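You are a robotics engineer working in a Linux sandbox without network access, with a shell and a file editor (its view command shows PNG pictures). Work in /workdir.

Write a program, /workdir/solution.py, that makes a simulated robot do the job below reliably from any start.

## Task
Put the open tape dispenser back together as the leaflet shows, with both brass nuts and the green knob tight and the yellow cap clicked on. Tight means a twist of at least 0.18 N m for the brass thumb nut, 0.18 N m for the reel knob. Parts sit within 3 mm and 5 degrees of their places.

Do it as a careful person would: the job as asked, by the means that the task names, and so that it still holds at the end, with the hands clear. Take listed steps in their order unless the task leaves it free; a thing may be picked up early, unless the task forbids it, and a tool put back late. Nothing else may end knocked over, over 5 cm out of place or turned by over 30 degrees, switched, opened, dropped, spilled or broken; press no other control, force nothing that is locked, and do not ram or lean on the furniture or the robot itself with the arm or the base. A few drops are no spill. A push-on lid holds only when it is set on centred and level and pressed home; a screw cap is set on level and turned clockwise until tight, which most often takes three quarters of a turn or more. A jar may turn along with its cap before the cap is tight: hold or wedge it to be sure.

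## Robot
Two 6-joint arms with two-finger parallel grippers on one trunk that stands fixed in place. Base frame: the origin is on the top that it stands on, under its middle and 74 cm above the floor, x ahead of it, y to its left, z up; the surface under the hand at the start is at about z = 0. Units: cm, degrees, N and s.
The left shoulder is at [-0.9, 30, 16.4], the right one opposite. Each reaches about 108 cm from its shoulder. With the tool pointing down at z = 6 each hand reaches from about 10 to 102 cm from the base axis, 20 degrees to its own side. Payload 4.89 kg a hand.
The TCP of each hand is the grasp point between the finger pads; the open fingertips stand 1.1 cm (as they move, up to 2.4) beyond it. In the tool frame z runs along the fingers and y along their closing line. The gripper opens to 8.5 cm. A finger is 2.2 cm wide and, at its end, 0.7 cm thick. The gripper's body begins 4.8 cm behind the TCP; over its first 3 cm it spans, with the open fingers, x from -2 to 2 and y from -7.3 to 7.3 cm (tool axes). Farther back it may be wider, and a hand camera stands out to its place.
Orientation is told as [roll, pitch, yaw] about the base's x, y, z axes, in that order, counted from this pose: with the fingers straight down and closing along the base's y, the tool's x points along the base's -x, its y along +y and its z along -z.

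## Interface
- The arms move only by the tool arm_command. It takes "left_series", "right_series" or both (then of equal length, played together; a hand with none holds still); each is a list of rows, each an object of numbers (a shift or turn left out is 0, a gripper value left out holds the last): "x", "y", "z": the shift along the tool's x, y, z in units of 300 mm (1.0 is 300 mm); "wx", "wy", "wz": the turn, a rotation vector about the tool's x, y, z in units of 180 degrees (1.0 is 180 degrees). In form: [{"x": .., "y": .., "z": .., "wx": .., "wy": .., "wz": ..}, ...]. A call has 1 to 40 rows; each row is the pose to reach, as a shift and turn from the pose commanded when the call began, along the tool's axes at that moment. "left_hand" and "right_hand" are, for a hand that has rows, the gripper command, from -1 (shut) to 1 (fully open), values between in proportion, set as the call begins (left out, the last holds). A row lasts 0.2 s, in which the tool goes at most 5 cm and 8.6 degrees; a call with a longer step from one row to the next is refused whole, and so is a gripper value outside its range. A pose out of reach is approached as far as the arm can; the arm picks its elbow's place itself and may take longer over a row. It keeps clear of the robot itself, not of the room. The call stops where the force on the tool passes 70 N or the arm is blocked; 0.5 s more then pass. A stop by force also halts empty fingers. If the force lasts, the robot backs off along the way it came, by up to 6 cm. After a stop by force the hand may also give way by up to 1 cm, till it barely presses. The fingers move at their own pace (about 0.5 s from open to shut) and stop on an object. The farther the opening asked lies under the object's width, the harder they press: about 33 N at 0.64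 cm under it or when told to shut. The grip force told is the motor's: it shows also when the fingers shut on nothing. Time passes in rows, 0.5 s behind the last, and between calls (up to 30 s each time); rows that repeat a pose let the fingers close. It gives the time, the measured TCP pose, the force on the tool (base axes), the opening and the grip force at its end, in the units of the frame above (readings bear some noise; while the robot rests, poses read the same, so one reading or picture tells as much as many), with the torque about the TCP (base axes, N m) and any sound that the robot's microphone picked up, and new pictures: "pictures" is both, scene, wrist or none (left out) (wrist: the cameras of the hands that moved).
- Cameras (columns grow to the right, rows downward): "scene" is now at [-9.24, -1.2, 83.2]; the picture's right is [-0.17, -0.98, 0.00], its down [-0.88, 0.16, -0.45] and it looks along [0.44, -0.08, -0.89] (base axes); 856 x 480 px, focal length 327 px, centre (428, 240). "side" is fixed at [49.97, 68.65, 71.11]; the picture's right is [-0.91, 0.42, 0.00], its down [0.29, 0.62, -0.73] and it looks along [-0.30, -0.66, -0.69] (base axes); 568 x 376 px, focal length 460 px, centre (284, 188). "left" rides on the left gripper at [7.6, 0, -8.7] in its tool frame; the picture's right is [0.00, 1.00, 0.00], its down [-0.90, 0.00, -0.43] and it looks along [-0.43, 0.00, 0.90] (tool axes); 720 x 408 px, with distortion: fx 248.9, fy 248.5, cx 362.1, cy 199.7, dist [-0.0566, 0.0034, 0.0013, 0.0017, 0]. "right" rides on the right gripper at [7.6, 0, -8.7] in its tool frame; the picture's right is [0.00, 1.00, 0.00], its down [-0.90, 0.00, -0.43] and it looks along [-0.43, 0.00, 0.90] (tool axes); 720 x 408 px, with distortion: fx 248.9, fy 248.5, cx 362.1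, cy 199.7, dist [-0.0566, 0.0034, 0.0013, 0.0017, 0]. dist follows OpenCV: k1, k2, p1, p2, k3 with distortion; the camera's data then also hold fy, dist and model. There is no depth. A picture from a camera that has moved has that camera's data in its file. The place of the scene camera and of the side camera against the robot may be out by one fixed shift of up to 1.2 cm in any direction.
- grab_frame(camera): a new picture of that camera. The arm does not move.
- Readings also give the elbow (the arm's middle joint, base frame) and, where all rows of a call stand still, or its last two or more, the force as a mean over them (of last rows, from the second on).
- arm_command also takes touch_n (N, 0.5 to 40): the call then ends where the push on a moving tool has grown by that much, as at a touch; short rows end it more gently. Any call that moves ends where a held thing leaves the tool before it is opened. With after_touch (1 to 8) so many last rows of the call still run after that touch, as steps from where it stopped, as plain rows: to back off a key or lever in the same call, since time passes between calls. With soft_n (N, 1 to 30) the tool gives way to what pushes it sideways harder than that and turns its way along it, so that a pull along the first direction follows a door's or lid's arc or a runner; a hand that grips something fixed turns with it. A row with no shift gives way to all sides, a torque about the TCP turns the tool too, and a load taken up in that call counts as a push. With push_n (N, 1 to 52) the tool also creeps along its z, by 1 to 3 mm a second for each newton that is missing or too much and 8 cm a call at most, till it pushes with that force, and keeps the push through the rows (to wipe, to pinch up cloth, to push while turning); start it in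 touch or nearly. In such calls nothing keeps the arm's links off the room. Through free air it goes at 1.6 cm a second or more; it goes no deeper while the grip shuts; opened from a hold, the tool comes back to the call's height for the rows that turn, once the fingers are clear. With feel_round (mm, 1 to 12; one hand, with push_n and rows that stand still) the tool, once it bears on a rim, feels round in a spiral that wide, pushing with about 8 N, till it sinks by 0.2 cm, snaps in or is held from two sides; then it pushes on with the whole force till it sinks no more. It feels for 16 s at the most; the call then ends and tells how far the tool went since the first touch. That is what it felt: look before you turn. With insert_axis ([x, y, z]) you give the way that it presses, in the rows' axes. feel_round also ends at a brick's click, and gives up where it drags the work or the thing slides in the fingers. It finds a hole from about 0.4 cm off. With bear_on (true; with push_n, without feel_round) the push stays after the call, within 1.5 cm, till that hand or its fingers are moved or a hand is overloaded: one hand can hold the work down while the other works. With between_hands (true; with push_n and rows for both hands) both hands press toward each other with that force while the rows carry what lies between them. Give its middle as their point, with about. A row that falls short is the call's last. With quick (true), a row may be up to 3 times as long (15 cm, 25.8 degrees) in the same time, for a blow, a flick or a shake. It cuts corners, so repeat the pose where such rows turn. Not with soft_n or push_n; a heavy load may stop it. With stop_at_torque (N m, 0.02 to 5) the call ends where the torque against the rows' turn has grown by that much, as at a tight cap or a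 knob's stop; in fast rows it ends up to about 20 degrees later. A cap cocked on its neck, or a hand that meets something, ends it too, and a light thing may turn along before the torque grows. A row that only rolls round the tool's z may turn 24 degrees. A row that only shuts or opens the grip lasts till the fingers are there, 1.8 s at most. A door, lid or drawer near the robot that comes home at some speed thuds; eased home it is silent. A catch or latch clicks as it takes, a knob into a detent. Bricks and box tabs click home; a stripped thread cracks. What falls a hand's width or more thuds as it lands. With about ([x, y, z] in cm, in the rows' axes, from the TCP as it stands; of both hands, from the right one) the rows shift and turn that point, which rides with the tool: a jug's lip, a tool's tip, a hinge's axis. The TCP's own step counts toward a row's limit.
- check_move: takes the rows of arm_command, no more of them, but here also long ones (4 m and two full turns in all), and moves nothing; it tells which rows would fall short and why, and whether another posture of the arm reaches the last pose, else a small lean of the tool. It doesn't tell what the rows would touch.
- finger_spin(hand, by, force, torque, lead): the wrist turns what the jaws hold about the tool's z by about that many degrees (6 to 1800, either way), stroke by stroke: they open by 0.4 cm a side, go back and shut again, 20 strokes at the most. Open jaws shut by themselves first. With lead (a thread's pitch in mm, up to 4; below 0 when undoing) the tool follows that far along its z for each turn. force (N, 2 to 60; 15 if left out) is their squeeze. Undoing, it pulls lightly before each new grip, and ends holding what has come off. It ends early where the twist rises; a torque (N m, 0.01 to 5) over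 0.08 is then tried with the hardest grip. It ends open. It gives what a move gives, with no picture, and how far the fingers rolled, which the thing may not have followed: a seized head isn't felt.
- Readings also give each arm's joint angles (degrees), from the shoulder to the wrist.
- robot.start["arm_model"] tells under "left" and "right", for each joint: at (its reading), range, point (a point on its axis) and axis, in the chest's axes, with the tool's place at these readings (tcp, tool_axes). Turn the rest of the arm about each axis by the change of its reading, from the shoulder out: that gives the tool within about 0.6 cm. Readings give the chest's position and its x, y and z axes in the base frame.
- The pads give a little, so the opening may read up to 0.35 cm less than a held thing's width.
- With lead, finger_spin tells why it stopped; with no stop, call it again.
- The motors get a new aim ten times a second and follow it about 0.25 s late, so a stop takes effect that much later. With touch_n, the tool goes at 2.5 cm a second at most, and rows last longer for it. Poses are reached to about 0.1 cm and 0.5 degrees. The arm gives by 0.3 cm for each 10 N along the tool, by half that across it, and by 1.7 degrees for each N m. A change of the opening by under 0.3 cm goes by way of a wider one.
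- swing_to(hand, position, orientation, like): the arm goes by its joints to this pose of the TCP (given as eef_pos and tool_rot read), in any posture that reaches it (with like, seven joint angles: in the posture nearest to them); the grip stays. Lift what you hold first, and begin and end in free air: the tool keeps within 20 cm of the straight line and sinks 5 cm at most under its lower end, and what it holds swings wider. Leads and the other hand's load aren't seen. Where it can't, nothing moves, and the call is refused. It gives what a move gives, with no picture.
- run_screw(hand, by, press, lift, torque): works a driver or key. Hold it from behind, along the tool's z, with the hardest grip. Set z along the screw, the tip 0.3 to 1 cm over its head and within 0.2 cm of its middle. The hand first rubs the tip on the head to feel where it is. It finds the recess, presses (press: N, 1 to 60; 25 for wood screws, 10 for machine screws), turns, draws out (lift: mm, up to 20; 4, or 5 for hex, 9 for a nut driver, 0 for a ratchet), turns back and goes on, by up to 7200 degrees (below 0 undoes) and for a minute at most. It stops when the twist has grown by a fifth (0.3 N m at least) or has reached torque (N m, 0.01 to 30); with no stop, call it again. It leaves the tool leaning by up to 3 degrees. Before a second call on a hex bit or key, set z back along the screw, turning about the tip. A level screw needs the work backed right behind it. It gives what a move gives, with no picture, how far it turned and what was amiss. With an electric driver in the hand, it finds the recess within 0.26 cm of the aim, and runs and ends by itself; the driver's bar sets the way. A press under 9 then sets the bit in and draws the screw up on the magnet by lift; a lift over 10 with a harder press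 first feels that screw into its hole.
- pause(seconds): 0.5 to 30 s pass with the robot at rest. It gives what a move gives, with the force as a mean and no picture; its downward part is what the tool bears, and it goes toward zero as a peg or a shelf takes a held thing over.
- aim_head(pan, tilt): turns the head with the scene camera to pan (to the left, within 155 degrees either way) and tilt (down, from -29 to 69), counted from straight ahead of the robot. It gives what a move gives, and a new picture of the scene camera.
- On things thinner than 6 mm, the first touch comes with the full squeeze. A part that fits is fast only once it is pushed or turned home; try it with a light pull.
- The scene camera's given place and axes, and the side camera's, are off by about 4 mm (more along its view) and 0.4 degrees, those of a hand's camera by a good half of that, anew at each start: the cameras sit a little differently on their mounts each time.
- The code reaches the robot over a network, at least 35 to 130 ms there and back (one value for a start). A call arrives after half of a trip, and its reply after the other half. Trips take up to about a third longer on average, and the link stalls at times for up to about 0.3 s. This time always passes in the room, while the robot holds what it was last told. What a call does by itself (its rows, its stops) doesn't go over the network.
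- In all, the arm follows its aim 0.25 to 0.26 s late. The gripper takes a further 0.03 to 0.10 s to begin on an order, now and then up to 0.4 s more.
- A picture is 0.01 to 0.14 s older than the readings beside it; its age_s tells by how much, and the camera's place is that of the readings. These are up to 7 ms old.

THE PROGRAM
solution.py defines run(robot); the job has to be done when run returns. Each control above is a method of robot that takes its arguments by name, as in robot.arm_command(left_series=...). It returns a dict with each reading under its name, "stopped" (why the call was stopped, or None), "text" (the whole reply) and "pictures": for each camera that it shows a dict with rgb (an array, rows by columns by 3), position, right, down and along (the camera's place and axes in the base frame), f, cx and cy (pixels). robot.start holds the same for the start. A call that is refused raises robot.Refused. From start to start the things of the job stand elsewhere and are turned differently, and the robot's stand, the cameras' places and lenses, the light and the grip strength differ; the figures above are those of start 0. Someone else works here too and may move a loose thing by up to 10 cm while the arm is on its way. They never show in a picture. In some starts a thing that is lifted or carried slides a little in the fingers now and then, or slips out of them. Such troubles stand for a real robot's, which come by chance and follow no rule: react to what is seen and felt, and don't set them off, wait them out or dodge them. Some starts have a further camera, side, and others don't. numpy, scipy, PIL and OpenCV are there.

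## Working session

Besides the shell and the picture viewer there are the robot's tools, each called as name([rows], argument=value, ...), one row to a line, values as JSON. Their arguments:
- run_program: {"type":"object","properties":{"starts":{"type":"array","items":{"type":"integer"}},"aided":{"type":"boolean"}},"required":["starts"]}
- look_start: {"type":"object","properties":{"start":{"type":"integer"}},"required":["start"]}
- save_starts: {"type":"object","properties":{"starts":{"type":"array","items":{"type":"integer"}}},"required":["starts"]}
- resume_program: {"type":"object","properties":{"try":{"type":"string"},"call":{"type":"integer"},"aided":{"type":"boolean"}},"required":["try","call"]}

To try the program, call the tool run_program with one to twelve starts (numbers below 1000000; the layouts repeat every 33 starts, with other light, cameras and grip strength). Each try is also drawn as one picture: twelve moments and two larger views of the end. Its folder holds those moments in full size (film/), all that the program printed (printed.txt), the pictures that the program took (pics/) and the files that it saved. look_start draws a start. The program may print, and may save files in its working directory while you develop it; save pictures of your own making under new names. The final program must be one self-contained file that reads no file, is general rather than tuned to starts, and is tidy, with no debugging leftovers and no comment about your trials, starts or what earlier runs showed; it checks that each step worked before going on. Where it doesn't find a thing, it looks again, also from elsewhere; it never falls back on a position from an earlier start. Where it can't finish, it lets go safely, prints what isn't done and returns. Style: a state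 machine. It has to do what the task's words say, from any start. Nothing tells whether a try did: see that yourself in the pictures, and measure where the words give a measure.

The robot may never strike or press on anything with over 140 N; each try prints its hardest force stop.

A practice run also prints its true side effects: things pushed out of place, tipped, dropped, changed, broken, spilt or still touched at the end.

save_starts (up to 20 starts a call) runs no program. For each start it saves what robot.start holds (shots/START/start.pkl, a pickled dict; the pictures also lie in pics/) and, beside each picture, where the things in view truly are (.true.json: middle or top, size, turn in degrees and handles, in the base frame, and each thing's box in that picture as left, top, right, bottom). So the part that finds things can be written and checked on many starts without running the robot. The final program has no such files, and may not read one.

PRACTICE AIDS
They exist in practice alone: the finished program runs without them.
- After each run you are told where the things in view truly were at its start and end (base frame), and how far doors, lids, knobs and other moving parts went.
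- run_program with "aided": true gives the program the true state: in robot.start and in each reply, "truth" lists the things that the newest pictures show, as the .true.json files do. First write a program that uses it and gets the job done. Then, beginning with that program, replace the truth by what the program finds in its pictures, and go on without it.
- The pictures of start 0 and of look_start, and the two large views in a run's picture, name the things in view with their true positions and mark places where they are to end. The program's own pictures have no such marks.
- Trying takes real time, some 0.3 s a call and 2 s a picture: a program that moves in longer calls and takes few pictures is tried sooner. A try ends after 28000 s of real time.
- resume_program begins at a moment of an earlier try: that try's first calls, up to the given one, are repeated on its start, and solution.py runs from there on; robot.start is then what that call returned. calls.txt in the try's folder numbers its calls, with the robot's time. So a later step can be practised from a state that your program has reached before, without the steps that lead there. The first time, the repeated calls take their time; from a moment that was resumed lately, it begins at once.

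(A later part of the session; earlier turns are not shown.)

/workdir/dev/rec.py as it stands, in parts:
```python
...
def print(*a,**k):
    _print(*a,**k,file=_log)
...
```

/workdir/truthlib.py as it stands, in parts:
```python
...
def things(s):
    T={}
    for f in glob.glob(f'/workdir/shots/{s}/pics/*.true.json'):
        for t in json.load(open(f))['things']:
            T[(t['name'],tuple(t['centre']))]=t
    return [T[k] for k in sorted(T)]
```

```bash
cd /workdir && cat src/m_rig.py src/n_motion.py dev/t13.py dev/rec.py dev/build.sh
```

```text
# ---------------------------------------------------------------- driving the arms

ROW_SHIFT, ROW_TURN, ROWS_PER_CALL = 4.7, 8.2 * DEG, 40


class Arm:
    """What is known of one arm: its measured pose, the pose last commanded, and its camera's correction."""

    def __init__(self, hand, reply):
        self.hand, self.mount = hand, np.zeros(6)
        self.read(reply)
        self.resync()

    def read(self, reply):
        self.tcp = np.array(reply[self.hand + "_eef_pos"], float)
        self.axes = Rotation.from_euler("xyz", reply[self.hand + "_tool_rot"], degrees=True).as_matrix() @ POINTING_DOWN
        self.force = np.array(reply[self.hand + "_force"], float)
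        self.torque = np.array(reply[self.hand + "_ft_torque"], float)
        self.opening = reply[self.hand + "_gripper_width"]
        self.grip_force = reply[self.hand + "_grip_force"]

    def resync(self):
        self.aim = (self.tcp.copy(), self.axes.copy())

    @property
    def stance(self):
        return stance_of(self.hand, *self.aim)

    def rows(self, poses):
        tcp, axes = self.aim
        return [dict(zip(("x", "y", "z", "wx", "wy", "wz"),
                         map(float, [*(p - tcp) @ axes / 30, *Rotation.from_matrix(axes.T @ r).as_rotvec() / np.pi])))
                for p, r in poses]


def straight(start, end, shift=ROW_SHIFT):
    """Rows along a straight line from one pose to another."""
    rotvec = Rotation.from_matrix(end[1] @ start[1].T).as_rotvec()
    count = int(np.ceil(max(np.linalg.norm(end[0] - start[0]) / shift, np.linalg.norm(rotvec) / ROW_TURN, 1e-6)))
    return [(start[0] + (end[0] - start[0]) * k, turn(rotvec * k) @ start[1]) for k in np.arange(1, count + 1) / count]


def sweep(start, end, hand, pace=1.0):
    """Stances, a row apart, that swing the arm round its own foot from one stance to another."""
    shares = np.linspace(0, 1, 13)
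    poses = [pose_of(hand, start + (end - start) * k) for k in shares]
    effort = np.cumsum([0] + [max(np.linalg.norm(b[0] - a[0]) / ROW_SHIFT, angle_between(a[1], b[1]) / ROW_TURN, 1e-6)
                              for a, b in zip(poses, poses[1:])]) / pace
    marks = np.linspace(0, effort[-1], int(np.ceil(effort[-1])) + 1)[1:]
    return [start + (end - start) * k for k in np.interp(marks, effort, shares)]


class Rig:
    """The robot's controls, with the bookkeeping of poses."""

    def __init__(self, robot):
        self.robot = robot
        self.arms = {hand: Arm(hand, robot.start) for hand in HANDS}

    def call(self, control, **arguments):
        reply = getattr(self.robot, control)(**arguments)
        for arm in self.arms.values():
            arm.read(reply)
        return reply

    def follow(self, paths, openings=None, **options):
        """Plays rows of poses for one hand or both; the reply's "complete" tells whether all were reached."""
        length = max(map(len, paths.values()))
        paths = {hand: path + path[-1:] * (length - len(path)) for hand, path in paths.items()}
        grips = {hand + "_hand": float(np.clip(2 * opening / FULL_OPENING - 1, -1, 1))
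                 for hand, opening in (openings or {}).items() if opening is not None}
        for first in range(0, length, ROWS_PER_CALL):
            chunk = {hand: path[first:first + ROWS_PER_CALL] for hand, path in paths.items()}
            series = {hand + "_series": self.arms[hand].rows(path) for hand, path in chunk.items()}
            reply = self.call("arm_command", **series, **grips, **options)
            reply["complete"] = not reply["stopped"] and "out of reach" not in reply["text"]
            for hand, path in chunk.items():
                arm = self.arms[hand]
                arm.aim = path[-1]
                if not reply["complete"] or "push_n" in options or np.linalg.norm(arm.tcp - arm.aim[0]) > 0.6:
                    arm.resync()
            if not reply["complete"]:
                break
        return reply

    def balls(self, hand):
        return arm_balls(hand, self.arms[hand].stance)

    def look(self, hand):
        picture = self.robot.grab_frame(camera=hand)["pictures"][hand]
        in_the_way = np.vstack([HEAD_POLE + [0, 0, 0, 1.5], *self.balls(hand)[:2], *self.balls(other(hand))])
        return View(hand, picture, self.arms[hand].mount, self.arms[hand].opening, in_the_way)




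# ---------------------------------------------------------------- finding a way

SURE_GAP = 2.8
TALLEST_THING = 11.4
PARKING = [np.array([azimuth * DEG, 44.0, 42.0, np.pi / 2, 0, 0]) for azimuth in (50, 90, 125, 160)]


class NoWay(Exception):
    """An arm cannot get where it is asked to."""


@functools.lru_cache(maxsize=None)
def hand_cloud(opening):
    """Points, in tool axes, on the faces of the gripper and its camera."""
    points = []
    for low, high in gripper_boxes(opening):
        spacing = 0.4 if high[2] > 0.8 else 1.1
        grid = np.stack(np.meshgrid(*(np.linspace(a, b, int((b - a) / spacing) + 2) for a, b in zip(low, high))), -1)
        points.append(grid[((grid == low) | (grid == high)).any(-1)])
    return np.vstack(points)


def robot_gap(hand, stance, other_stance=None):
    """How far an arm stays from itself, the head's pole and the other arm."""
    if not in_range(stance):
        return -9.0
    upper, fore, lower = arm_balls(hand, stance)
    around = [HEAD_POLE] + ([] if other_stance is None else list(arm_balls(other(hand), other_stance)))
    return min(gap(np.vstack([upper[5:], fore, lower]), np.vstack(around)), gap(lower[3:], np.vstack([upper, fore[:8]])),
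               gap(lower[:3], upper))


class Mover:
    """Moves the arms through free air: over all loose things, and clear of the robot and the fixtures."""

    def __init__(self, rig, fixtures):
        self.rig, self.fixtures = rig, fixtures
        self.load = {hand: np.zeros((0, 4)) for hand in HANDS}

    def balls(self, hand, stance, opening):
        """Balls that cover the forearm, the hand and its load."""
        tcp, axes = pose_of(hand, stance)
        tips = [[0, side * (opening / 2 + 0.4), z, radius] for side in (1, -1) for z, radius in ((1.2, 1.3), (-2, 2.4))]
        carried = np.vstack([tips, self.load[hand]])
        return np.vstack([*arm_balls(hand, stance)[1:], np.column_stack([tcp + carried[:, :3] @ axes.T, carried[:, 3]])])

    def air_gap(self, hand, stance, opening):
        balls = self.balls(hand, stance, opening)
        return (np.minimum(room_distance(balls[:, :3], self.fixtures), balls[:, 2] - TALLEST_THING) - balls[:, 3]).min()

    def route(self, hand, goal, opening, other_stance):
        """Stances that lead to the goal, first up, then across and then down; None if there are none."""
        start = self.rig.arms[hand].stance
        robot_need = min(SURE_GAP, robot_gap(hand, start, other_stance), robot_gap(hand, goal, other_stance)) - 0.3
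        lowest = [(self.balls(hand, stance, opening) @ [0, 0, 1, -1]).min() for stance in (start, goal)]
        for height, reach, upright in itertools.product(TALLEST_THING + np.array([1.4, 6, 12, 19]), (0, 42, 54), (False, True)):
            first, last = (stance + [0, 0, max(height - z, 0), 0, 0, 0] for stance, z in zip((start, goal), lowest))
            between = [np.array([stance[0], reach or stance[1], stance[2], *((np.pi / 2, 0) if upright else stance[3:5]), stance[5]])
                       for stance in (first, last)]
            corners = [start, first, *between, last, goal]
            legs = [sweep(a, b, hand) if np.abs(a - b).max() > 1e-6 else [] for a, b in zip(corners, corners[1:])]
            air_need = min(1.2, *(self.air_gap(hand, stance, opening) - 0.1 for stance in (first, last)))
            if (all(self.air_gap(hand, stance, opening) > air_need for stance in sum(legs[1:4], []))
                    and all(robot_gap(hand, stance, other_stance) > robot_need for stance in sum(legs, []))):
                return sum(legs, []) or [goal]
        return None

    def play(self, hand, stances, opening=None, settle=0):
        poses = [pose_of(hand, stance) for stance in stances]
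        reply = self.rig.follow({hand: poses + poses[-1:] * settle}, {hand: opening})
        if not reply["complete"]:
            raise NoWay(reply["stopped"] or "out of reach")

    def travel(self, hand, pose, opening=None, onward=(), settle=2):
        """Takes a hand to a pose, first parking the other arm if it is in the way of that or the onward poses."""
        goals, idle = [stance_of(hand, *each) for each in (pose, *onward)], self.rig.arms[other(hand)]
        width = max(self.rig.arms[hand].opening, opening or 0)
        places = [idle.stance] + PARKING
        gaps = [min(SURE_GAP, *(robot_gap(hand, goal, place) for goal in goals)) for place in places]
        for choice in np.argsort(-np.round(gaps, 1), kind="stable"):
            way = gaps[choice] > 0 and self.route(hand, goals[0], width, places[choice])
            if way and choice > 0:
                retreat = self.route(idle.hand, places[choice], idle.opening, self.rig.arms[hand].stance)
                if not retreat:
                    continue
                self.play(idle.hand, retreat)
            if way:
                return self.play(hand, way, opening, settle)
        raise NoWay("no free way")

    def line(self, hand, pose, opening=None, settle=0, shift=ROW_SHIFT, **options):
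        """Moves a hand along a straight line, without any check."""
        poses = straight(self.rig.arms[hand].aim, pose, shift)
        return self.rig.follow({hand: poses + poses[-1:] * settle}, {hand: opening}, **options)

    def draw_in(self):
        """Brings both hands up and back toward their own shoulders, away from whatever stands ahead."""
        paths = {}
        for hand, arm in self.rig.arms.items():
            goal = arm.stance
            goal[1:3] = min(goal[1], 44), max(goal[2], 42)
            paths[hand] = [pose_of(hand, stance) for stance in sweep(arm.stance, goal, hand)]
        self.rig.follow(paths)

    def peek(self, hand, poses, opening=None):
        """A view from the first of these poses that the hand can reach, or None."""
        for pose in poses:
            stance = stance_of(hand, *pose)
            if robot_gap(hand, stance, PARKING[2]) > SURE_GAP and self.air_gap(hand, stance, opening or 0) > 1:
                with contextlib.suppress(NoWay):
                    self.travel(hand, pose, opening)
                    return self.rig.look(hand)
        return None


def eye_poses(target, distance, yaw, tilt=0.0):
    """Tool poses, at about that yaw, from which the camera has the target above the fingers in its picture."""
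    for change in (0, 20, -20, 40, -40, 70, -70):
        axes = tool_axes(yaw + change * DEG, tilt)
        yield target - axes @ (CAMERA_PLACE + distance * unit(np.array([-0.24, 0, 1]))), axes
SURVEY = [(28, 14, 28, -93, -11), (34, 17, 32, -42, -22), (47, 25, 33, 15, -12), (38, 58, 27, 88, -16), (38, 38, 27, 150, -14)]
UNSEEN = Body(Shape(blocks=[([63, -150, 0], [90, 150, 150]), ([54, -35, 0], [63, 40, 26])]), np.zeros(3))
def run(robot):
    rig=Rig(robot); mv=Mover(rig,[UNSEEN]); rig.call('aim_head',pan=0,tilt=60); mv.draw_in(); V=[]
    for h in HANDS:
        m=MIRROR[h][1]
        for x,y,z,yaw,tilt in SURVEY:
            v=mv.peek(h,[(np.array([x,y*m,z]),tool_axes(yaw*m*DEG,tilt*DEG))],0.6)
            if v: V.append(v)
            else: print('SKIP',h,x,y)
    case=find_case(V); mv.fixtures=find_fixtures(V,case); print(case.origin,case.likeness,[(b.origin,getattr(b,'likeness',0)) for b in mv.fixtures])
    for h in HANDS[::-1]:
        m=MIRROR[h][1]; C=[]
        for yaw,tilt in ((165,-15),(75,20),(-15,-15),(-95,10)) if h=='right' else ((-165,-15),(-75,20),(15,-15),(95,10)):
            v=mv.peek(h,eye_poses(case.origin+7*UP,19,yaw*DEG,tilt*DEG),0.6)
            if v: C.append(v)
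            else: print('SKIP',h,yaw)
        adjust([case],C,(12,8,5,3,2,1.5,1.5),calibrate=[h]); print('MOUNT',h,rig.arms[h].mount,case.origin,likeness(edge_matches(case,C)))
# ---- development recorder
import pickle, time, json
np.set_printoptions(suppress=True,precision=3,linewidth=200)
_log=open('log.txt','w',buffering=1); _print=print
def print(*a,**k):
    _print(*a,**k,file=_log)
_look=Rig.look; _n=[0]; T0=time.time()
def look(self,hand):
    box={}
    g=self.robot.grab_frame
    class P:
        def grab_frame(s,camera):
            box['r']=g(camera=camera); return box['r']
    rob=self.robot; self.robot=P()
    v=_look(self,hand); self.robot=rob
    r=box['r']; p=dict(r['pictures'][hand]); p['rgb']=cv2.imencode('.png',p['rgb'])[1]
    pickle.dump(dict(hand=hand,pic=p,truth=r.get('truth'),mount=self.arms[hand].mount.copy(),arms={h:(a.tcp,a.axes,a.opening,a.aim) for h,a in self.arms.items()},t=getattr(self,'t',0)),open('v%03d.pkl'%_n[0],'wb'))
    print('view',_n[0],hand); v.n=_n[0]; _n[0]+=1
    return v
Rig.look=look
_call=Rig.call; _c=[0]
def call(self,control,**a):
    t=time.time(); r=_call(self,control,**a); self.t=r['time']
    hs=[h for h in HANDS if h+'_series' in a] or [a.get('hand','left')]
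    opt={k:(round(v,2) if isinstance(v,float) else v) for k,v in a.items() if not k.endswith('_series')}
    extra=[l for l in r['text'].split('\n') if not l.startswith(('time','left_','right_','chest','head','truth')) and 'allow a turn' not in l]
    for h in hs:
        A=self.arms[h]
        print('  %.1f %s%s n%d %s -> %s %s F%s T%s w%.2f g%.0f %s'%(r["time"],"" if control=="arm_command" else control+" ",h[0],len(a.get(h+'_series',[])),opt,A.tcp,r[h+'_tool_rot'],A.force,A.torque,A.opening,A.grip_force,extra or ''))
    return r
Rig.call=call
#!/bin/bash
# usage: build.sh [extra files]
cd /workdir; cat src/[a-z]_*.py "$@" > solution.py; python3 -m py_compile solution.py && wc -l solution.py
```

```bash
cd /workdir && cat dev/x.py dev/lib.py dev/fake.py dev/show.sh dev/p6.py dev/v.py; cat truthlib.py; ls runs | tail -20
```

```text
def eye_pose(target,dist,yaw,tilt=0,up=12):
    R=tool_axes(yaw*DEG,tilt*DEG); a=(25.5-up)*DEG
    return np.array(target,float)-R@np.array([-np.sin(a),0,np.cos(a)])*dist-R@CAMERA_PLACE,R
def world10(robot):
    rig=Rig(robot); B=truth_bodies(T10)
    bar=[b for b in B if b.kind=='bar'][0]
    extra=[Body(TRAY,[bar.origin[0]-6.8,bar.origin[1],0]),Body(LEAFLET,[54.5,5,0],LEAFLET_LEAN),Body(Shape(blocks=[([52,45,0],[75,75,15])]),[0,0,0])]
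    held=[]
    mv=Mover(rig,lambda:[b for b in B+extra if b not in held])
    return rig,B,mv,held

GRIP={'bush':(1.6,.2),'sleeve':(1.6,2.0),'feed':(2.36,1.0),'pinch':(2.4,1.0),'spool':(2.6,.3),'nut':(2.55,.25),'knob':(3.45,.25),'cap':(1.6,.35),'hub':(2.58,2.75),'flange':(3.8,.5),'bar':(2.6,-.05),'roll':(1.45,1.25)}
class X:
    def __init__(s,robot):
        s.rig,s.B,s.mv,s.held=world10(robot); s.case=[b for b in s.B if b.kind=='case'][0]; s.robot=robot
        s.rig.arms['right'].mount[:]=[-0.22,-0.015,-0.72,0,-.001,0]; s.rig.arms['left'].mount[:]=[.151,.17,.096,.00067,.00031,.00047]
    def get(s,kind,i=0): return [b for b in s.B if b.kind==kind][i]
    def grasp_pose(s,b,R):
        w,tz=GRIP[b.kind]; p=b.origin+UP*tz-R[:,2]*fingertip(w)
        if b.kind=='roll': p=p+R[:,1]*4.55
        return p,R
    def pick(s,b,hands=HANDS,tilts=(0,),yaws=None):
        w,tz=GRIP[b.kind]; op=w+1.4; others=[o for o in s.mv.obstacles() if o is not b and np.linalg.norm(o.origin-b.origin)<45]
        C=[]
        for h in hands:
          for tilt in tilts:
            for yaw in (yaws or range(-180,180,15)):
                p,R=s.grasp_pose(b,tool_axes(yaw*DEG,tilt*DEG)); q=stance_of(h,p,R)
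                g=min(robot_gap(h,q,PARKING[2]),robot_gap(h,stance_of(h,p+UP*8,R),PARKING[2]))
                if g<.5: continue
                c=room_distance(p+hand_cloud(round(op,1))@R.T,others).min()
                C.append((min(c,.6)*5+min(g,4)*.2-abs(q[5])*.3-q[1]*.02-abs(tilt)*.05,h,yaw,tilt,c,g))
        C.sort(reverse=True); print(b.kind,C[0]); _,h,yaw,tilt,c,g=C[0]; R=tool_axes(yaw*DEG,tilt*DEG); A=s.rig.arms[h]
        p,R=s.grasp_pose(b,R); top=b.shape.points[:,2].max()
        s.mv.travel(h,(p+UP*(top-tz+3.5),R),op+1.5,[(p,R)]); v=s.rig.look(h); o=b.origin.copy()
        adjust([b],[v],(6,4,2,1.5,1.5)); print('refit',b.origin-o)
        p,R=s.grasp_pose(b,R); s.mv.line(h,(p+UP*(top-tz+.8),R),op,settle=1); e=A.tcp-A.aim[0]
        s.mv.line(h,(p-e,R),touch_n=5,settle=1); s.h=h; s.trim((p,R),.08)
        s.mv.line(h,A.aim,0,settle=3); s.held.append(b)
        s.rel=((b.origin-A.tcp)@A.axes,A.axes.T@b.axes); s.h=h; s.b=b; print('rel',s.rel[0])
        s.mv.line(h,(p+UP*(4+top),R),settle=0)
        s.mv.load[h]=np.array([[*(s.rel[0]+s.rel[1]@UP*top/2),min(2,max(b.shape.points[:,:2].max(),top/2))]])
    def trim(s,pose,tol=.06):
        A=s.rig.arms[s.h]
        for k in range(3):
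            e=A.tcp-pose[0]
            if np.linalg.norm(e[:2])<tol and abs(e[2])<.15 or k==2: break
            s.mv.line(s.h,(A.aim[0]-e,A.aim[1]),settle=1)
    def holding(s,h,b,rel):
        A=s.rig.arms[h]; s.h=h; s.b=b; s.rel=(np.array(rel),A.axes.T@b.axes); s.held.append(b)
    def down(s,dz,**kw):
        A=s.rig.arms[s.h]; return s.mv.line(s.h,(A.aim[0]-UP*dz,A.aim[1]),**kw)
    def put(s,kind,i,shaft,z):
        b=s.get(kind,i); b.origin=s.case.world([*(SHAFTS[shaft][:2] if shaft else (-7.8,0)),z]); b.on=1
        if not shaft: b.axes=s.case.axes.copy()
    def inhand(s,v):
        A=s.rig.arms[s.h]; b=s.b; b.origin=A.tcp+A.axes@s.rel[0]; b.axes=A.axes@s.rel[1]
        keep=v.clear; v.clear=np.ones_like(keep); sh=b.shape
        adjust([b],[v],(6,4,2,1.5,1.5)); v.clear=keep
        rel=((b.origin-A.tcp)@A.axes,A.axes.T@b.axes); print('inhand change',rel[0]-s.rel[0]); s.rel=rel
    def target(s,xy,z,R):
        return s.case.world([*xy,z])-R@s.rel[0],R
    def hover(s,xy,z,yaw,tilt=0):
        R=s.case.axes@tool_axes(yaw*DEG,tilt*DEG); s.R=R
        s.mv.travel(s.h,s.target(xy,z+2.5,R)); v=s.rig.look(s.h); s.inhand(v); o=s.case.world([*xy,0])
        adjust([s.case],[v],(4,3,2,1.5,1.5),others=[s.b]+[b for b in s.B if getattr(b,'on',0)]); print('case',s.case.world([*xy,0])-o,np.arctan2(s.case.axes[1,0],s.case.axes[0,0])/DEG)
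    def where(s,xy):
        A=s.rig.arms[s.h]; q=s.case.local(A.tcp+A.axes@s.rel[0])-[*xy,0]; print('   part at',q); return q
    def release(s,xy,z,op):
        A=s.rig.arms[s.h]; s.mv.line(s.h,A.aim,op,settle=2); s.mv.line(s.h,(A.aim[0]*[1,1,0]+UP*17,A.aim[1]),settle=2)
        s.b.origin=s.case.world([*xy,z]); s.b.on=1; s.held.clear(); s.mv.load[s.h]=np.zeros((0,4))
    def engage(s,xy,top,yaw,tilt=0):
        s.hover(xy,top,yaw,tilt); A=s.rig.arms[s.h]; t=s.target(xy,top+.35,s.R)
        s.mv.line(s.h,(t[0]-(A.tcp-A.aim[0]),t[1]),settle=1); s.trim(t); return s.where(xy)
    def insert(s,b,shaft,z,yaw,tilt=0,top=None,force=8,release=True):
        xy=np.array(SHAFTS[shaft][:2] if shaft else (-7.8,0)); top=top or SHAFTS[shaft][4]; q=s.engage(xy,top,yaw,tilt)
        r=s.down(q[2]-z+.3,touch_n=force,settle=1); q=s.where(xy)
        if q[2]>z+.25:
            r=s.rig.follow({s.h:[s.rig.arms[s.h].aim]*2},push_n=force+2,feel_round=4); q=s.where(xy)
        if release: s.release(xy,z,GRIP[b.kind][0]+.8)
import glob,os
def load(g,upto='z'):
    for f in sorted(glob.glob('/workdir/src/[a-z]_*.py')):
        if os.path.basename(f)[0]<=upto: exec(compile(open(f).read(),f,'exec'),g)
import pickle, cv2, numpy as np
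np.set_printoptions(suppress=True,precision=3,linewidth=200)
def getview(g,f,mounts=None):
    d=pickle.load(open(f,'rb')); p=dict(d['pic']); p['rgb']=cv2.imdecode(p['rgb'],1)
    hand=d['hand']; B=[g['HEAD_POLE']+[0,0,0,1.5]]
    for h,(tcp,axes,w,aim) in d['arms'].items():
        b=g['arm_balls'](h,g['stance_of'](h,tcp,axes)); B+=list(b if h!=hand else b[:2])
    v=g['View'](hand,p,d['mount'].copy() if mounts is None else mounts[hand],d['arms'][hand][2],np.vstack(B))
    v.truth=d['truth']; v.arm=d['arms'][hand]; v.rec=d
    return v
def sheet(ims,cols,path):
    from PIL import Image
    h=max(i.shape[0] for i in ims); w=max(i.shape[1] for i in ims)
    W=np.zeros((h*((len(ims)+cols-1)//cols),w*cols,3),np.uint8)
    for k,i in enumerate(ims):
        if i.ndim==2: i=np.dstack([i]*3)
        W[k//cols*h:k//cols*h+i.shape[0],k%cols*w:k%cols*w+i.shape[1]]=np.clip(i,0,255)
    Image.fromarray(W).save('/workdir/pics/'+path)
def overlay(v,bodies,ctr=None,w=300,h=220,z=2.6,others=(),col=(255,0,0)):
    c=np.array([360,200]) if ctr is None else v.project(np.array(ctr,float)); x0=int(np.clip(c[0]-w/2,0,720-w)); y0=int(np.clip(c[1]-h/2,0,408-h))
    im=cv2.resize(v.rgb[y0:y0+h,x0:x0+w],None,fx=z,fy=z,interpolation=cv2.INTER_CUBIC)
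    for b in bodies:
        for p in (b.edges(v,others)[1]-[x0,y0]+.5)*z-.5: cv2.circle(im,tuple(int(k) for k in np.rint(p)),1,col,-1)
    return im
KEY={'bush':'bush','nut':'nut','bar':'bar','spool':'spool','case':'case','sleeve':'sleeve','flange':'flange','hub':'hub','knob':'knob','cap':'cap','roll':'roll'}
def kind_of(name):
    w=name.split()
    return 'feed' if 'feed' in w else 'pinch' if 'pinch' in w else KEY.get(w[-1])
def truth_of(views):
    out={}
    for v in views:
        for t in v.truth or []:
            k=kind_of(t['name'])
            if k and abs(t['centre'][1])<64 and not any(k==o[0] and np.linalg.norm(np.subtract(o[1],t['centre']))<.6 for o in out): out[(k,tuple(t['centre']))]=dict(t,kind=k)
    return list(out.values())
def survey(g,run):
    F=sorted(glob.glob('/workdir/runs/%s/v*.pkl'%run))[:18]; M={h:np.zeros(6) for h in g['HANDS']}
    V=[getview(g,f,M) for f in F]; c=g['find_case'](g['CASE'],V[:10]); fx=g['find_fixtures'](V[:10],c)
    for h in g['HANDS']: g['adjust']([c],[v for v in V[10:] if v.hand==h],(12,8,5,3,2,1.5,1.5),calibrate=[h])
    return V,c,fx
def cached(g,run):
    p='/workdir/runs/%s/cache.pkl'%run
    if not os.path.exists(p):
        V,c,fx=survey(g,run); pickle.dump(dict(M={v.hand:v.mount for v in V},B=[(b.origin,b.axes,b.shape.blocks) for b in [c]+fx]),open(p,'wb'))
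    d=pickle.load(open(p,'rb')); V=[getview(g,f,d['M']) for f in sorted(glob.glob('/workdir/runs/%s/v*.pkl'%run))[:18]]
    B=[g['Body'](g[n] if n else g['Shape'](blocks=bl),o,a,g['FLAT_SLACK']) for n,(o,a,bl) in zip(('CASE','TRAY','LEAFLET',None),d['B'])]
    return V,B[0],B[1:]

def short(k): return kind_of(k.name)
"""kinematic stand-in: checks that routes exist (no pictures)"""
import sys; sys.path[:0]=['/workdir/dev','/workdir']
import lib,pickle,truthlib,time
lib.load(globals(),'n')
class FakeRig(Rig):
    def follow(self,paths,openings=None,**k):
        for h,p in paths.items():
            A=self.arms[h]; A.aim=p[-1]; A.tcp,A.axes=p[-1]
            if openings and openings.get(h) is not None: A.opening=openings[h]
        self.rows=getattr(self,'rows',0)+max(map(len,paths.values()))+3
        return {'complete':True}
    def look(self,h): return 1
class R: pass
def fake(s):
    r=R(); r.start=pickle.load(open(f'/workdir/shots/{s}/start.pkl','rb')); return FakeRig(r)
if __name__=='__main__':
  exec(open('/workdir/dev/t13.py').read())
  for s in range(33):
    t=time.time(); rig=fake(s); mv=Mover(rig,[UNSEEN]); mv.draw_in(); o=[]
    for h in HANDS:
        m=MIRROR[h][1]
        for x,y,z,yaw,tilt in SURVEY: o.append(mv.peek(h,[(np.array([x,y*m,z]),tool_axes(yaw*m*DEG,tilt*DEG))],0.6) or 0)
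    c=[t for t in truthlib.things(s) if 'case' in t['name']][0]['centre']; mv.fixtures=[Body(LEAFLET,[45 if s==19 else 53,0,0])]
    for h in HANDS[::-1]:
        for yaw,tilt in ((165,-15),(75,20),(-15,-15),(-95,10)) if h=='right' else ((-165,-15),(-75,20),(15,-15),(95,10)):
            o.append(mv.peek(h,eye_poses(np.array([*c[:2],7]),19,yaw*DEG,tilt*DEG),0.6) or 0)
    print(s,''.join(map(str,o)),rig.rows//5,round(time.time()-t,1),end=' | ')
#!/bin/bash
sed -E 's/\[[0-9]+ [0-9.]+\] arm_co//; s/np.float64//g; s/; the commanded pose[^]]*//; s/stopped in row/STOP/; s/the force on the tool changed by as much as was asked/touch/; s/ \((left|right) hand\)//; s/ +/ /g; s/\{.(left|right)_hand.: ([-0-9.]*)\}/h\2/; s/ \{\}//; s/the (left|right) tool went since the first touch/went/; s/\[ /[/g' "$1" | cut -c1-${2:-260}
import sys; sys.path[:0]=['/workdir/dev','/workdir']
import lib,time,glob
lib.load(globals(),'g')
for r in sys.argv[1:]:
    V,c,fx=lib.cached(globals(),r); T=[t for t in lib.truth_of(V) if t['kind']!='case']; S=Scene(c,fx); t0=time.time()
    S.find_parts([s.kind for s in STEPS],V[:10]); out=[]; sc=[]; err=[]
    for t in T:
        m=[p for p in S.parts if lib.short(p.kind)==t['kind'] and np.linalg.norm(p.centre-t['centre'])<.6]
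        if not m: out.append(('MISS',t['kind'],t['centre'],t['tilt'],[(lib.short(p.kind),round(p.score,2),round(p.tilt/DEG)) for p in S.candidates if np.linalg.norm((p.centre-t['centre'])[:2])<1.2])); continue
        p=m[0]; sc.append((round(p.score,2),t['kind'])); err.append(np.linalg.norm(p.centre-t['centre']))
        if t['tilt']>3 or p.tilt>.1: out.append(('tilt',t['kind'],t['tilt'],round(p.tilt/DEG),t['yaw'],round(np.arctan2(p.axes[1,2],p.axes[0,2])/DEG),round(p.score,2)))
    F=sorted([(round(p.score,2),lib.short(p.kind),round(p.tilt/DEG),[t['kind'] for t in T if np.linalg.norm((p.centre-t['centre'])[:2])<1.2] or list(p.centre.round())) for p in S.candidates if not any(lib.short(p.kind)==t['kind'] and np.linalg.norm(p.centre-t['centre'])<1 for t in T)],key=lambda x:-x[0])[:3]
    print(str((r[-2:],round(time.time()-t0),'err %.2f'%max(err),'low',sorted(sc)[:2],'false',F,out)).replace('np.float64','').replace("'",'').replace('(','').replace(')',''))
import sys; sys.path[:0]=['/workdir/dev']
import lib,pickle,cv2,numpy as np
# v.py run zoom x0 y0 w h cols idx...
run=sys.argv[1]; z=float(sys.argv[2]); x0,y0,w,h,cols=map(int,sys.argv[3:8]); ims=[]
for i in sys.argv[8:]:
    r=run
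    if ':' in i: r,i=i.split(':')
    im=cv2.imdecode(pickle.load(open('/workdir/runs/%s/v%03d.pkl'%(r,int(i)),'rb'))['pic']['rgb'],1)
    im=cv2.resize(im[y0:y0+h,x0:x0+w],None,fx=z,fy=z,interpolation=cv2.INTER_CUBIC if z>1 else cv2.INTER_AREA); cv2.putText(im,i,(3,18),0,.6,(255,0,255),2); ims.append(im)
lib.sheet(ims,cols,'a.png')
import json,glob
def things(s):
    T={}
    for f in glob.glob(f'/workdir/shots/{s}/pics/*.true.json'):
        for t in json.load(open(f))['things']:
            T[(t['name'],tuple(t['centre']))]=t
    return [T[k] for k in sorted(T)]
015_start10
016_start10
017_start10
018_start10
019_start10
020_start10
021_start10
022_start10
023_start33
023_start36
023_start38
023_start40
023_start42
023_start44
023_start50
023_start51
023_start52
023_start54
023_start59
023_start63
```

View /workdir/start0/pics/000_side.png

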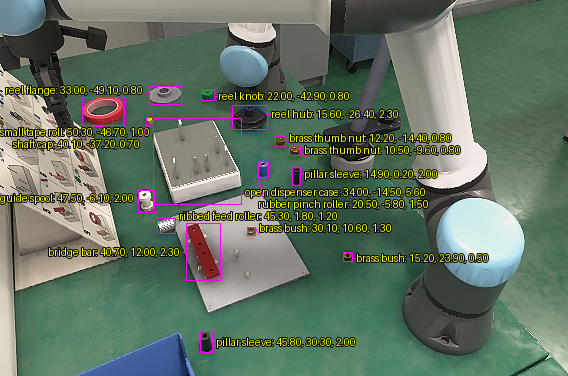

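```bash
cd /workdir && cat runs/0{07,08,09,1?,20,21,22}_start10/log.txt 2>/dev/null | grep -o "\[['\"].*['\"]\]" | sed -E 's/[0-9]+(\.[0-9]+)?/N/g' | sort | uniq -c | sort -rn | cut -c1-330 | head -40; grep -h "feel_round" runs/0*_start10/log.txt | head -12 > /tmp/l; dev/show.sh /tmp/l 330
```

```text
     16 ['left hand out of reach, approached as far as the arm can: row N (row N: joint N at its end (N is at the shoulder); short by N cm and N degrees)']
     11 ["stopped in row N (left hand): the force on the tool changed by as much as was asked; the commanded pose now lies on the row's line, as far along as the tool got"]
      6 ['fingers rolled: N', 'strokes: N']
      5 ['the left tool went since the first touch: [N, N, -N]', 'stopped in row N (left hand): it sank and bears again, or is held from two sides; the commanded pose is now the measured one']
      5 ["stopped in row N (right hand): the force on the tool changed by as much as was asked; the commanded pose now lies on the row's line, as far along as the tool got"]
      2 ['the right tool went since the first touch: [N, N, N]', 'stopped in row N (right hand): it sank and bears again, or is held from two sides; the commanded pose is now the measured one']
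      2 ['heard: snap', "stopped in row N (left hand): the force on the tool changed by as much as was asked; the commanded pose now lies on the row's line, as far along as the tool got"]
      2 ['fingers rolled: N', 'strokes: N', 'stopped: the twist at the wrist rose to the torque asked for']
      2 ["right hand out of reach, approached as far as the arm can: row N (row N: the arm would meet the robot's body; short by N cm and N degrees)"]
      1 ['the right tool went since the first touch: [N, N, -N]', 'stopped in row N (right hand): it sank and bears again, or is held from two sides; the commanded pose is now the measured one']
      1 ['the right tool went since the first touch: [-N, N, -N]', 'stopped in row N (right hand): it sank and bears again, or is held from two sides; the commanded pose is now the measured one']
      1 ['the left tool went since the first touch: [N, N, N]', 'stopped in row N (left hand): it sank and bears again, or is held from two sides; the commanded pose is now the measured one']
      1 ['the left tool went since the first touch: [N, -N, -N]', 'stopped in row N (left hand): it sank and bears again, or is held from two sides; the commanded pose is now the measured one']
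      1 ['stopped in row N (left hand): the torque grew by the amount asked; the commanded pose is now the measured one']
      1 ['heard: thud', 'stopped in row N (left hand): the held thing left the tool; the commanded pose is now the measured one']
      1 ['heard: pop']
      1 ['fingers rolled: N', 'strokes: N', 'stopped: the grip shut on nothing']
 95.4 l n=2 {'push_n': 8, 'feel_round': 4} -> [33.65 12.89 7.76] [-1.8, 0.9, -0.8] F[-0.1 -0.3 0.5] T[-0.02 -0.04 -0.02] w1.56 g35 ['went: [0.03, 0.19, -4.53]', 'STOP 2: it sank and bears again, or is held from two sides]
 127.1 l n=2 {'push_n': 8, 'feel_round': 4} -> [35.95 12.85 9.45] [-0.2, 0.1, -0.8] F[-0.2 -0.3 0.8] T[0.01 -0.01 0. ] w2.37 g35 ['went: [0.01, 0.04, 0.01]', 'STOP 2: it sank and bears again, or is held from two sides]
 161.4 r n=2 {'push_n': 8, 'feel_round': 4} -> [33.21 12.85 9.64] [-0.2, 0.3, -0.6] F[0.1 0. 0.7] T[0.03 0.02 -0.01] w2.31 g34 ['went: [0.0, 0.06, 0.0]', 'STOP 2: it sank and bears again, or is held from two sides]
 194.0 r n2 {'push_n': 10, 'feel_round': 4} -> [29.14 12.93 9.43] [-0.1, -0.1, 0.2] F[0.2 0.9 0.4] T[0.01 -0.03 0.02] w1.49 g35 ['went: [0.04, 0.09, -4.6]', 'STOP 2: it sank and bears again, or is held from two sides]
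 229.0 l n2 {'push_n': 10, 'feel_round': 4} -> [40.39 12.89 9.43] [-0.5, 0.5, -0.1] F[1.3 0. 0.5] T[0.03 -0.03 -0.02] w1.48 g35 ['went: [0.07, 0.05, -4.59]', 'STOP 2: it sank and bears again, or is held from two sides]
 269.7 l n2 {'push_n': 10, 'feel_round': 4} -> [34.86 12.87 11.21] [0.4, 7.3, -0.5] F[-0.3 -1. -0.2] T[0.03 0.04 0. ] w2.60 g35 ['went: [0.32, -0.08, -0.97]', 'STOP 2: it sank and bears again, or is held from two sides]
 453.4 l n2 {'push_n': 8, 'feel_round': 3} -> [29.09 12.96 12.79] [0.3, 0.5, 0.1] F[-1.1 -0.1 -0.5] T[0.02 -0.05 -0.02] w2.51 g35 ['went: [0.01, 0.0, -0.03]', 'STOP 2: it sank and bears again, or is held from two sides]
 547.2 l n2 {'push_n': 10, 'feel_round': 4} -> [29.7 7.83 7.75] [-0.2, -0.1, -90.2] F[-0.5 0.4 0. ] T[-0.01 0.01 -0.01] w2.62 g35 ['went: [0.15, 0.12, -4.89]', 'STOP 2: it sank and bears again, or is held from two sides]
 722.1 r n2 {'push_n': 10, 'feel_round': 4} -> [35.98 0.38 10.11] [-0.3, -0.3, 0.0] F[-1.3 -0.6 0.7] T[-0.01 -0.01 -0.01] w2.56 g35 ['went: [-0.02, 0.08, -4.81]', 'STOP 2: it sank and bears again, or is held from two sides]
 781.1 l n2 {'push_n': 10, 'feel_round': 4} -> [36.12 0.47 10.1 ] [-0.3, 0.1, 0.1] F[-0.1 0.3 0.7] T[-0.01 -0.03 -0.01] w3.94 g34 ['went: [0.13, 0.23, -2.2]', 'STOP 2: it sank and bears again, or is held from two sides]
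 812.6 r n2 {'push_n': 6, 'feel_round': 3} -> [35.99 0.35 13.12] [0.1, 0.1, -0.3] F[-0.6 0.5 -0.4] T[0.01 0.02 0. ] w3.51 g35 ['went: [0.0, 0.0, 0.0]', 'STOP 2: it sank and bears again, or is held from two sides]
```

```bash
cd /workdir && python3 - <<'E'
import truthlib,json
for t in truthlib.things(0)[:40]:
    if 'bar' in t['name'] or 'feed' in t['name'] or 'nut' in t['name'] or 'case' in t['name']: print(json.dumps(t)[:420])
print(sorted({t['name'] for s in range(33) for t in truthlib.things(s)}))
E
ls runs/022_start10; tail -c 1500 runs/022_start10/printed.txt
```

```text
{"name": "brass thumb nut", "centre": [10.5, -9.6, 0.8], "size": [2.6, 2.6, 1.5], "yaw": -176.0, "tilt": 0, "foot_top_z": [0.0, 1.5]}
{"name": "brass thumb nut", "centre": [12.2, -14.4, 0.8], "size": [2.6, 2.6, 1.5], "yaw": -52.0, "tilt": 0, "foot_top_z": [0.0, 1.5]}
{"name": "bridge bar", "centre": [40.7, 12.0, 2.3], "size": [2.6, 13.6, 0.6], "yaw": 0.0, "tilt": 0, "foot_top_z": [2.0, 2.6], "box": [420, 5, 532, 34]}
{"name": "open dispenser case", "centre": [34.0, -14.5, 5.6], "size": [21.6, 15.4, 11.1], "yaw": -93.0, "tilt": 0, "foot_top_z": [0.0, 11.1], "box": [156, -43, 350, 41]}
{"name": "ribbed feed roller", "centre": [45.3, 1.8, 1.2], "size": [2.4, 2.4, 3.0], "yaw": 90.0, "tilt": 90, "foot_top_z": [-0.3, 2.6], "box": [382, 45, 401, 71]}
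['brass bush', 'brass thumb nut', 'bridge bar', 'dispenser leaflet', 'guide spool', 'open dispenser case', 'pillar sleeve', 'reel flange', 'reel hub', 'reel knob', 'ribbed feed roller', 'rubber pinch roller', 'shaft cap', 'small tape roll']
calls.txt
film
film.png
log.txt
pics
printed.txt
solution.py
v000.pkl
```

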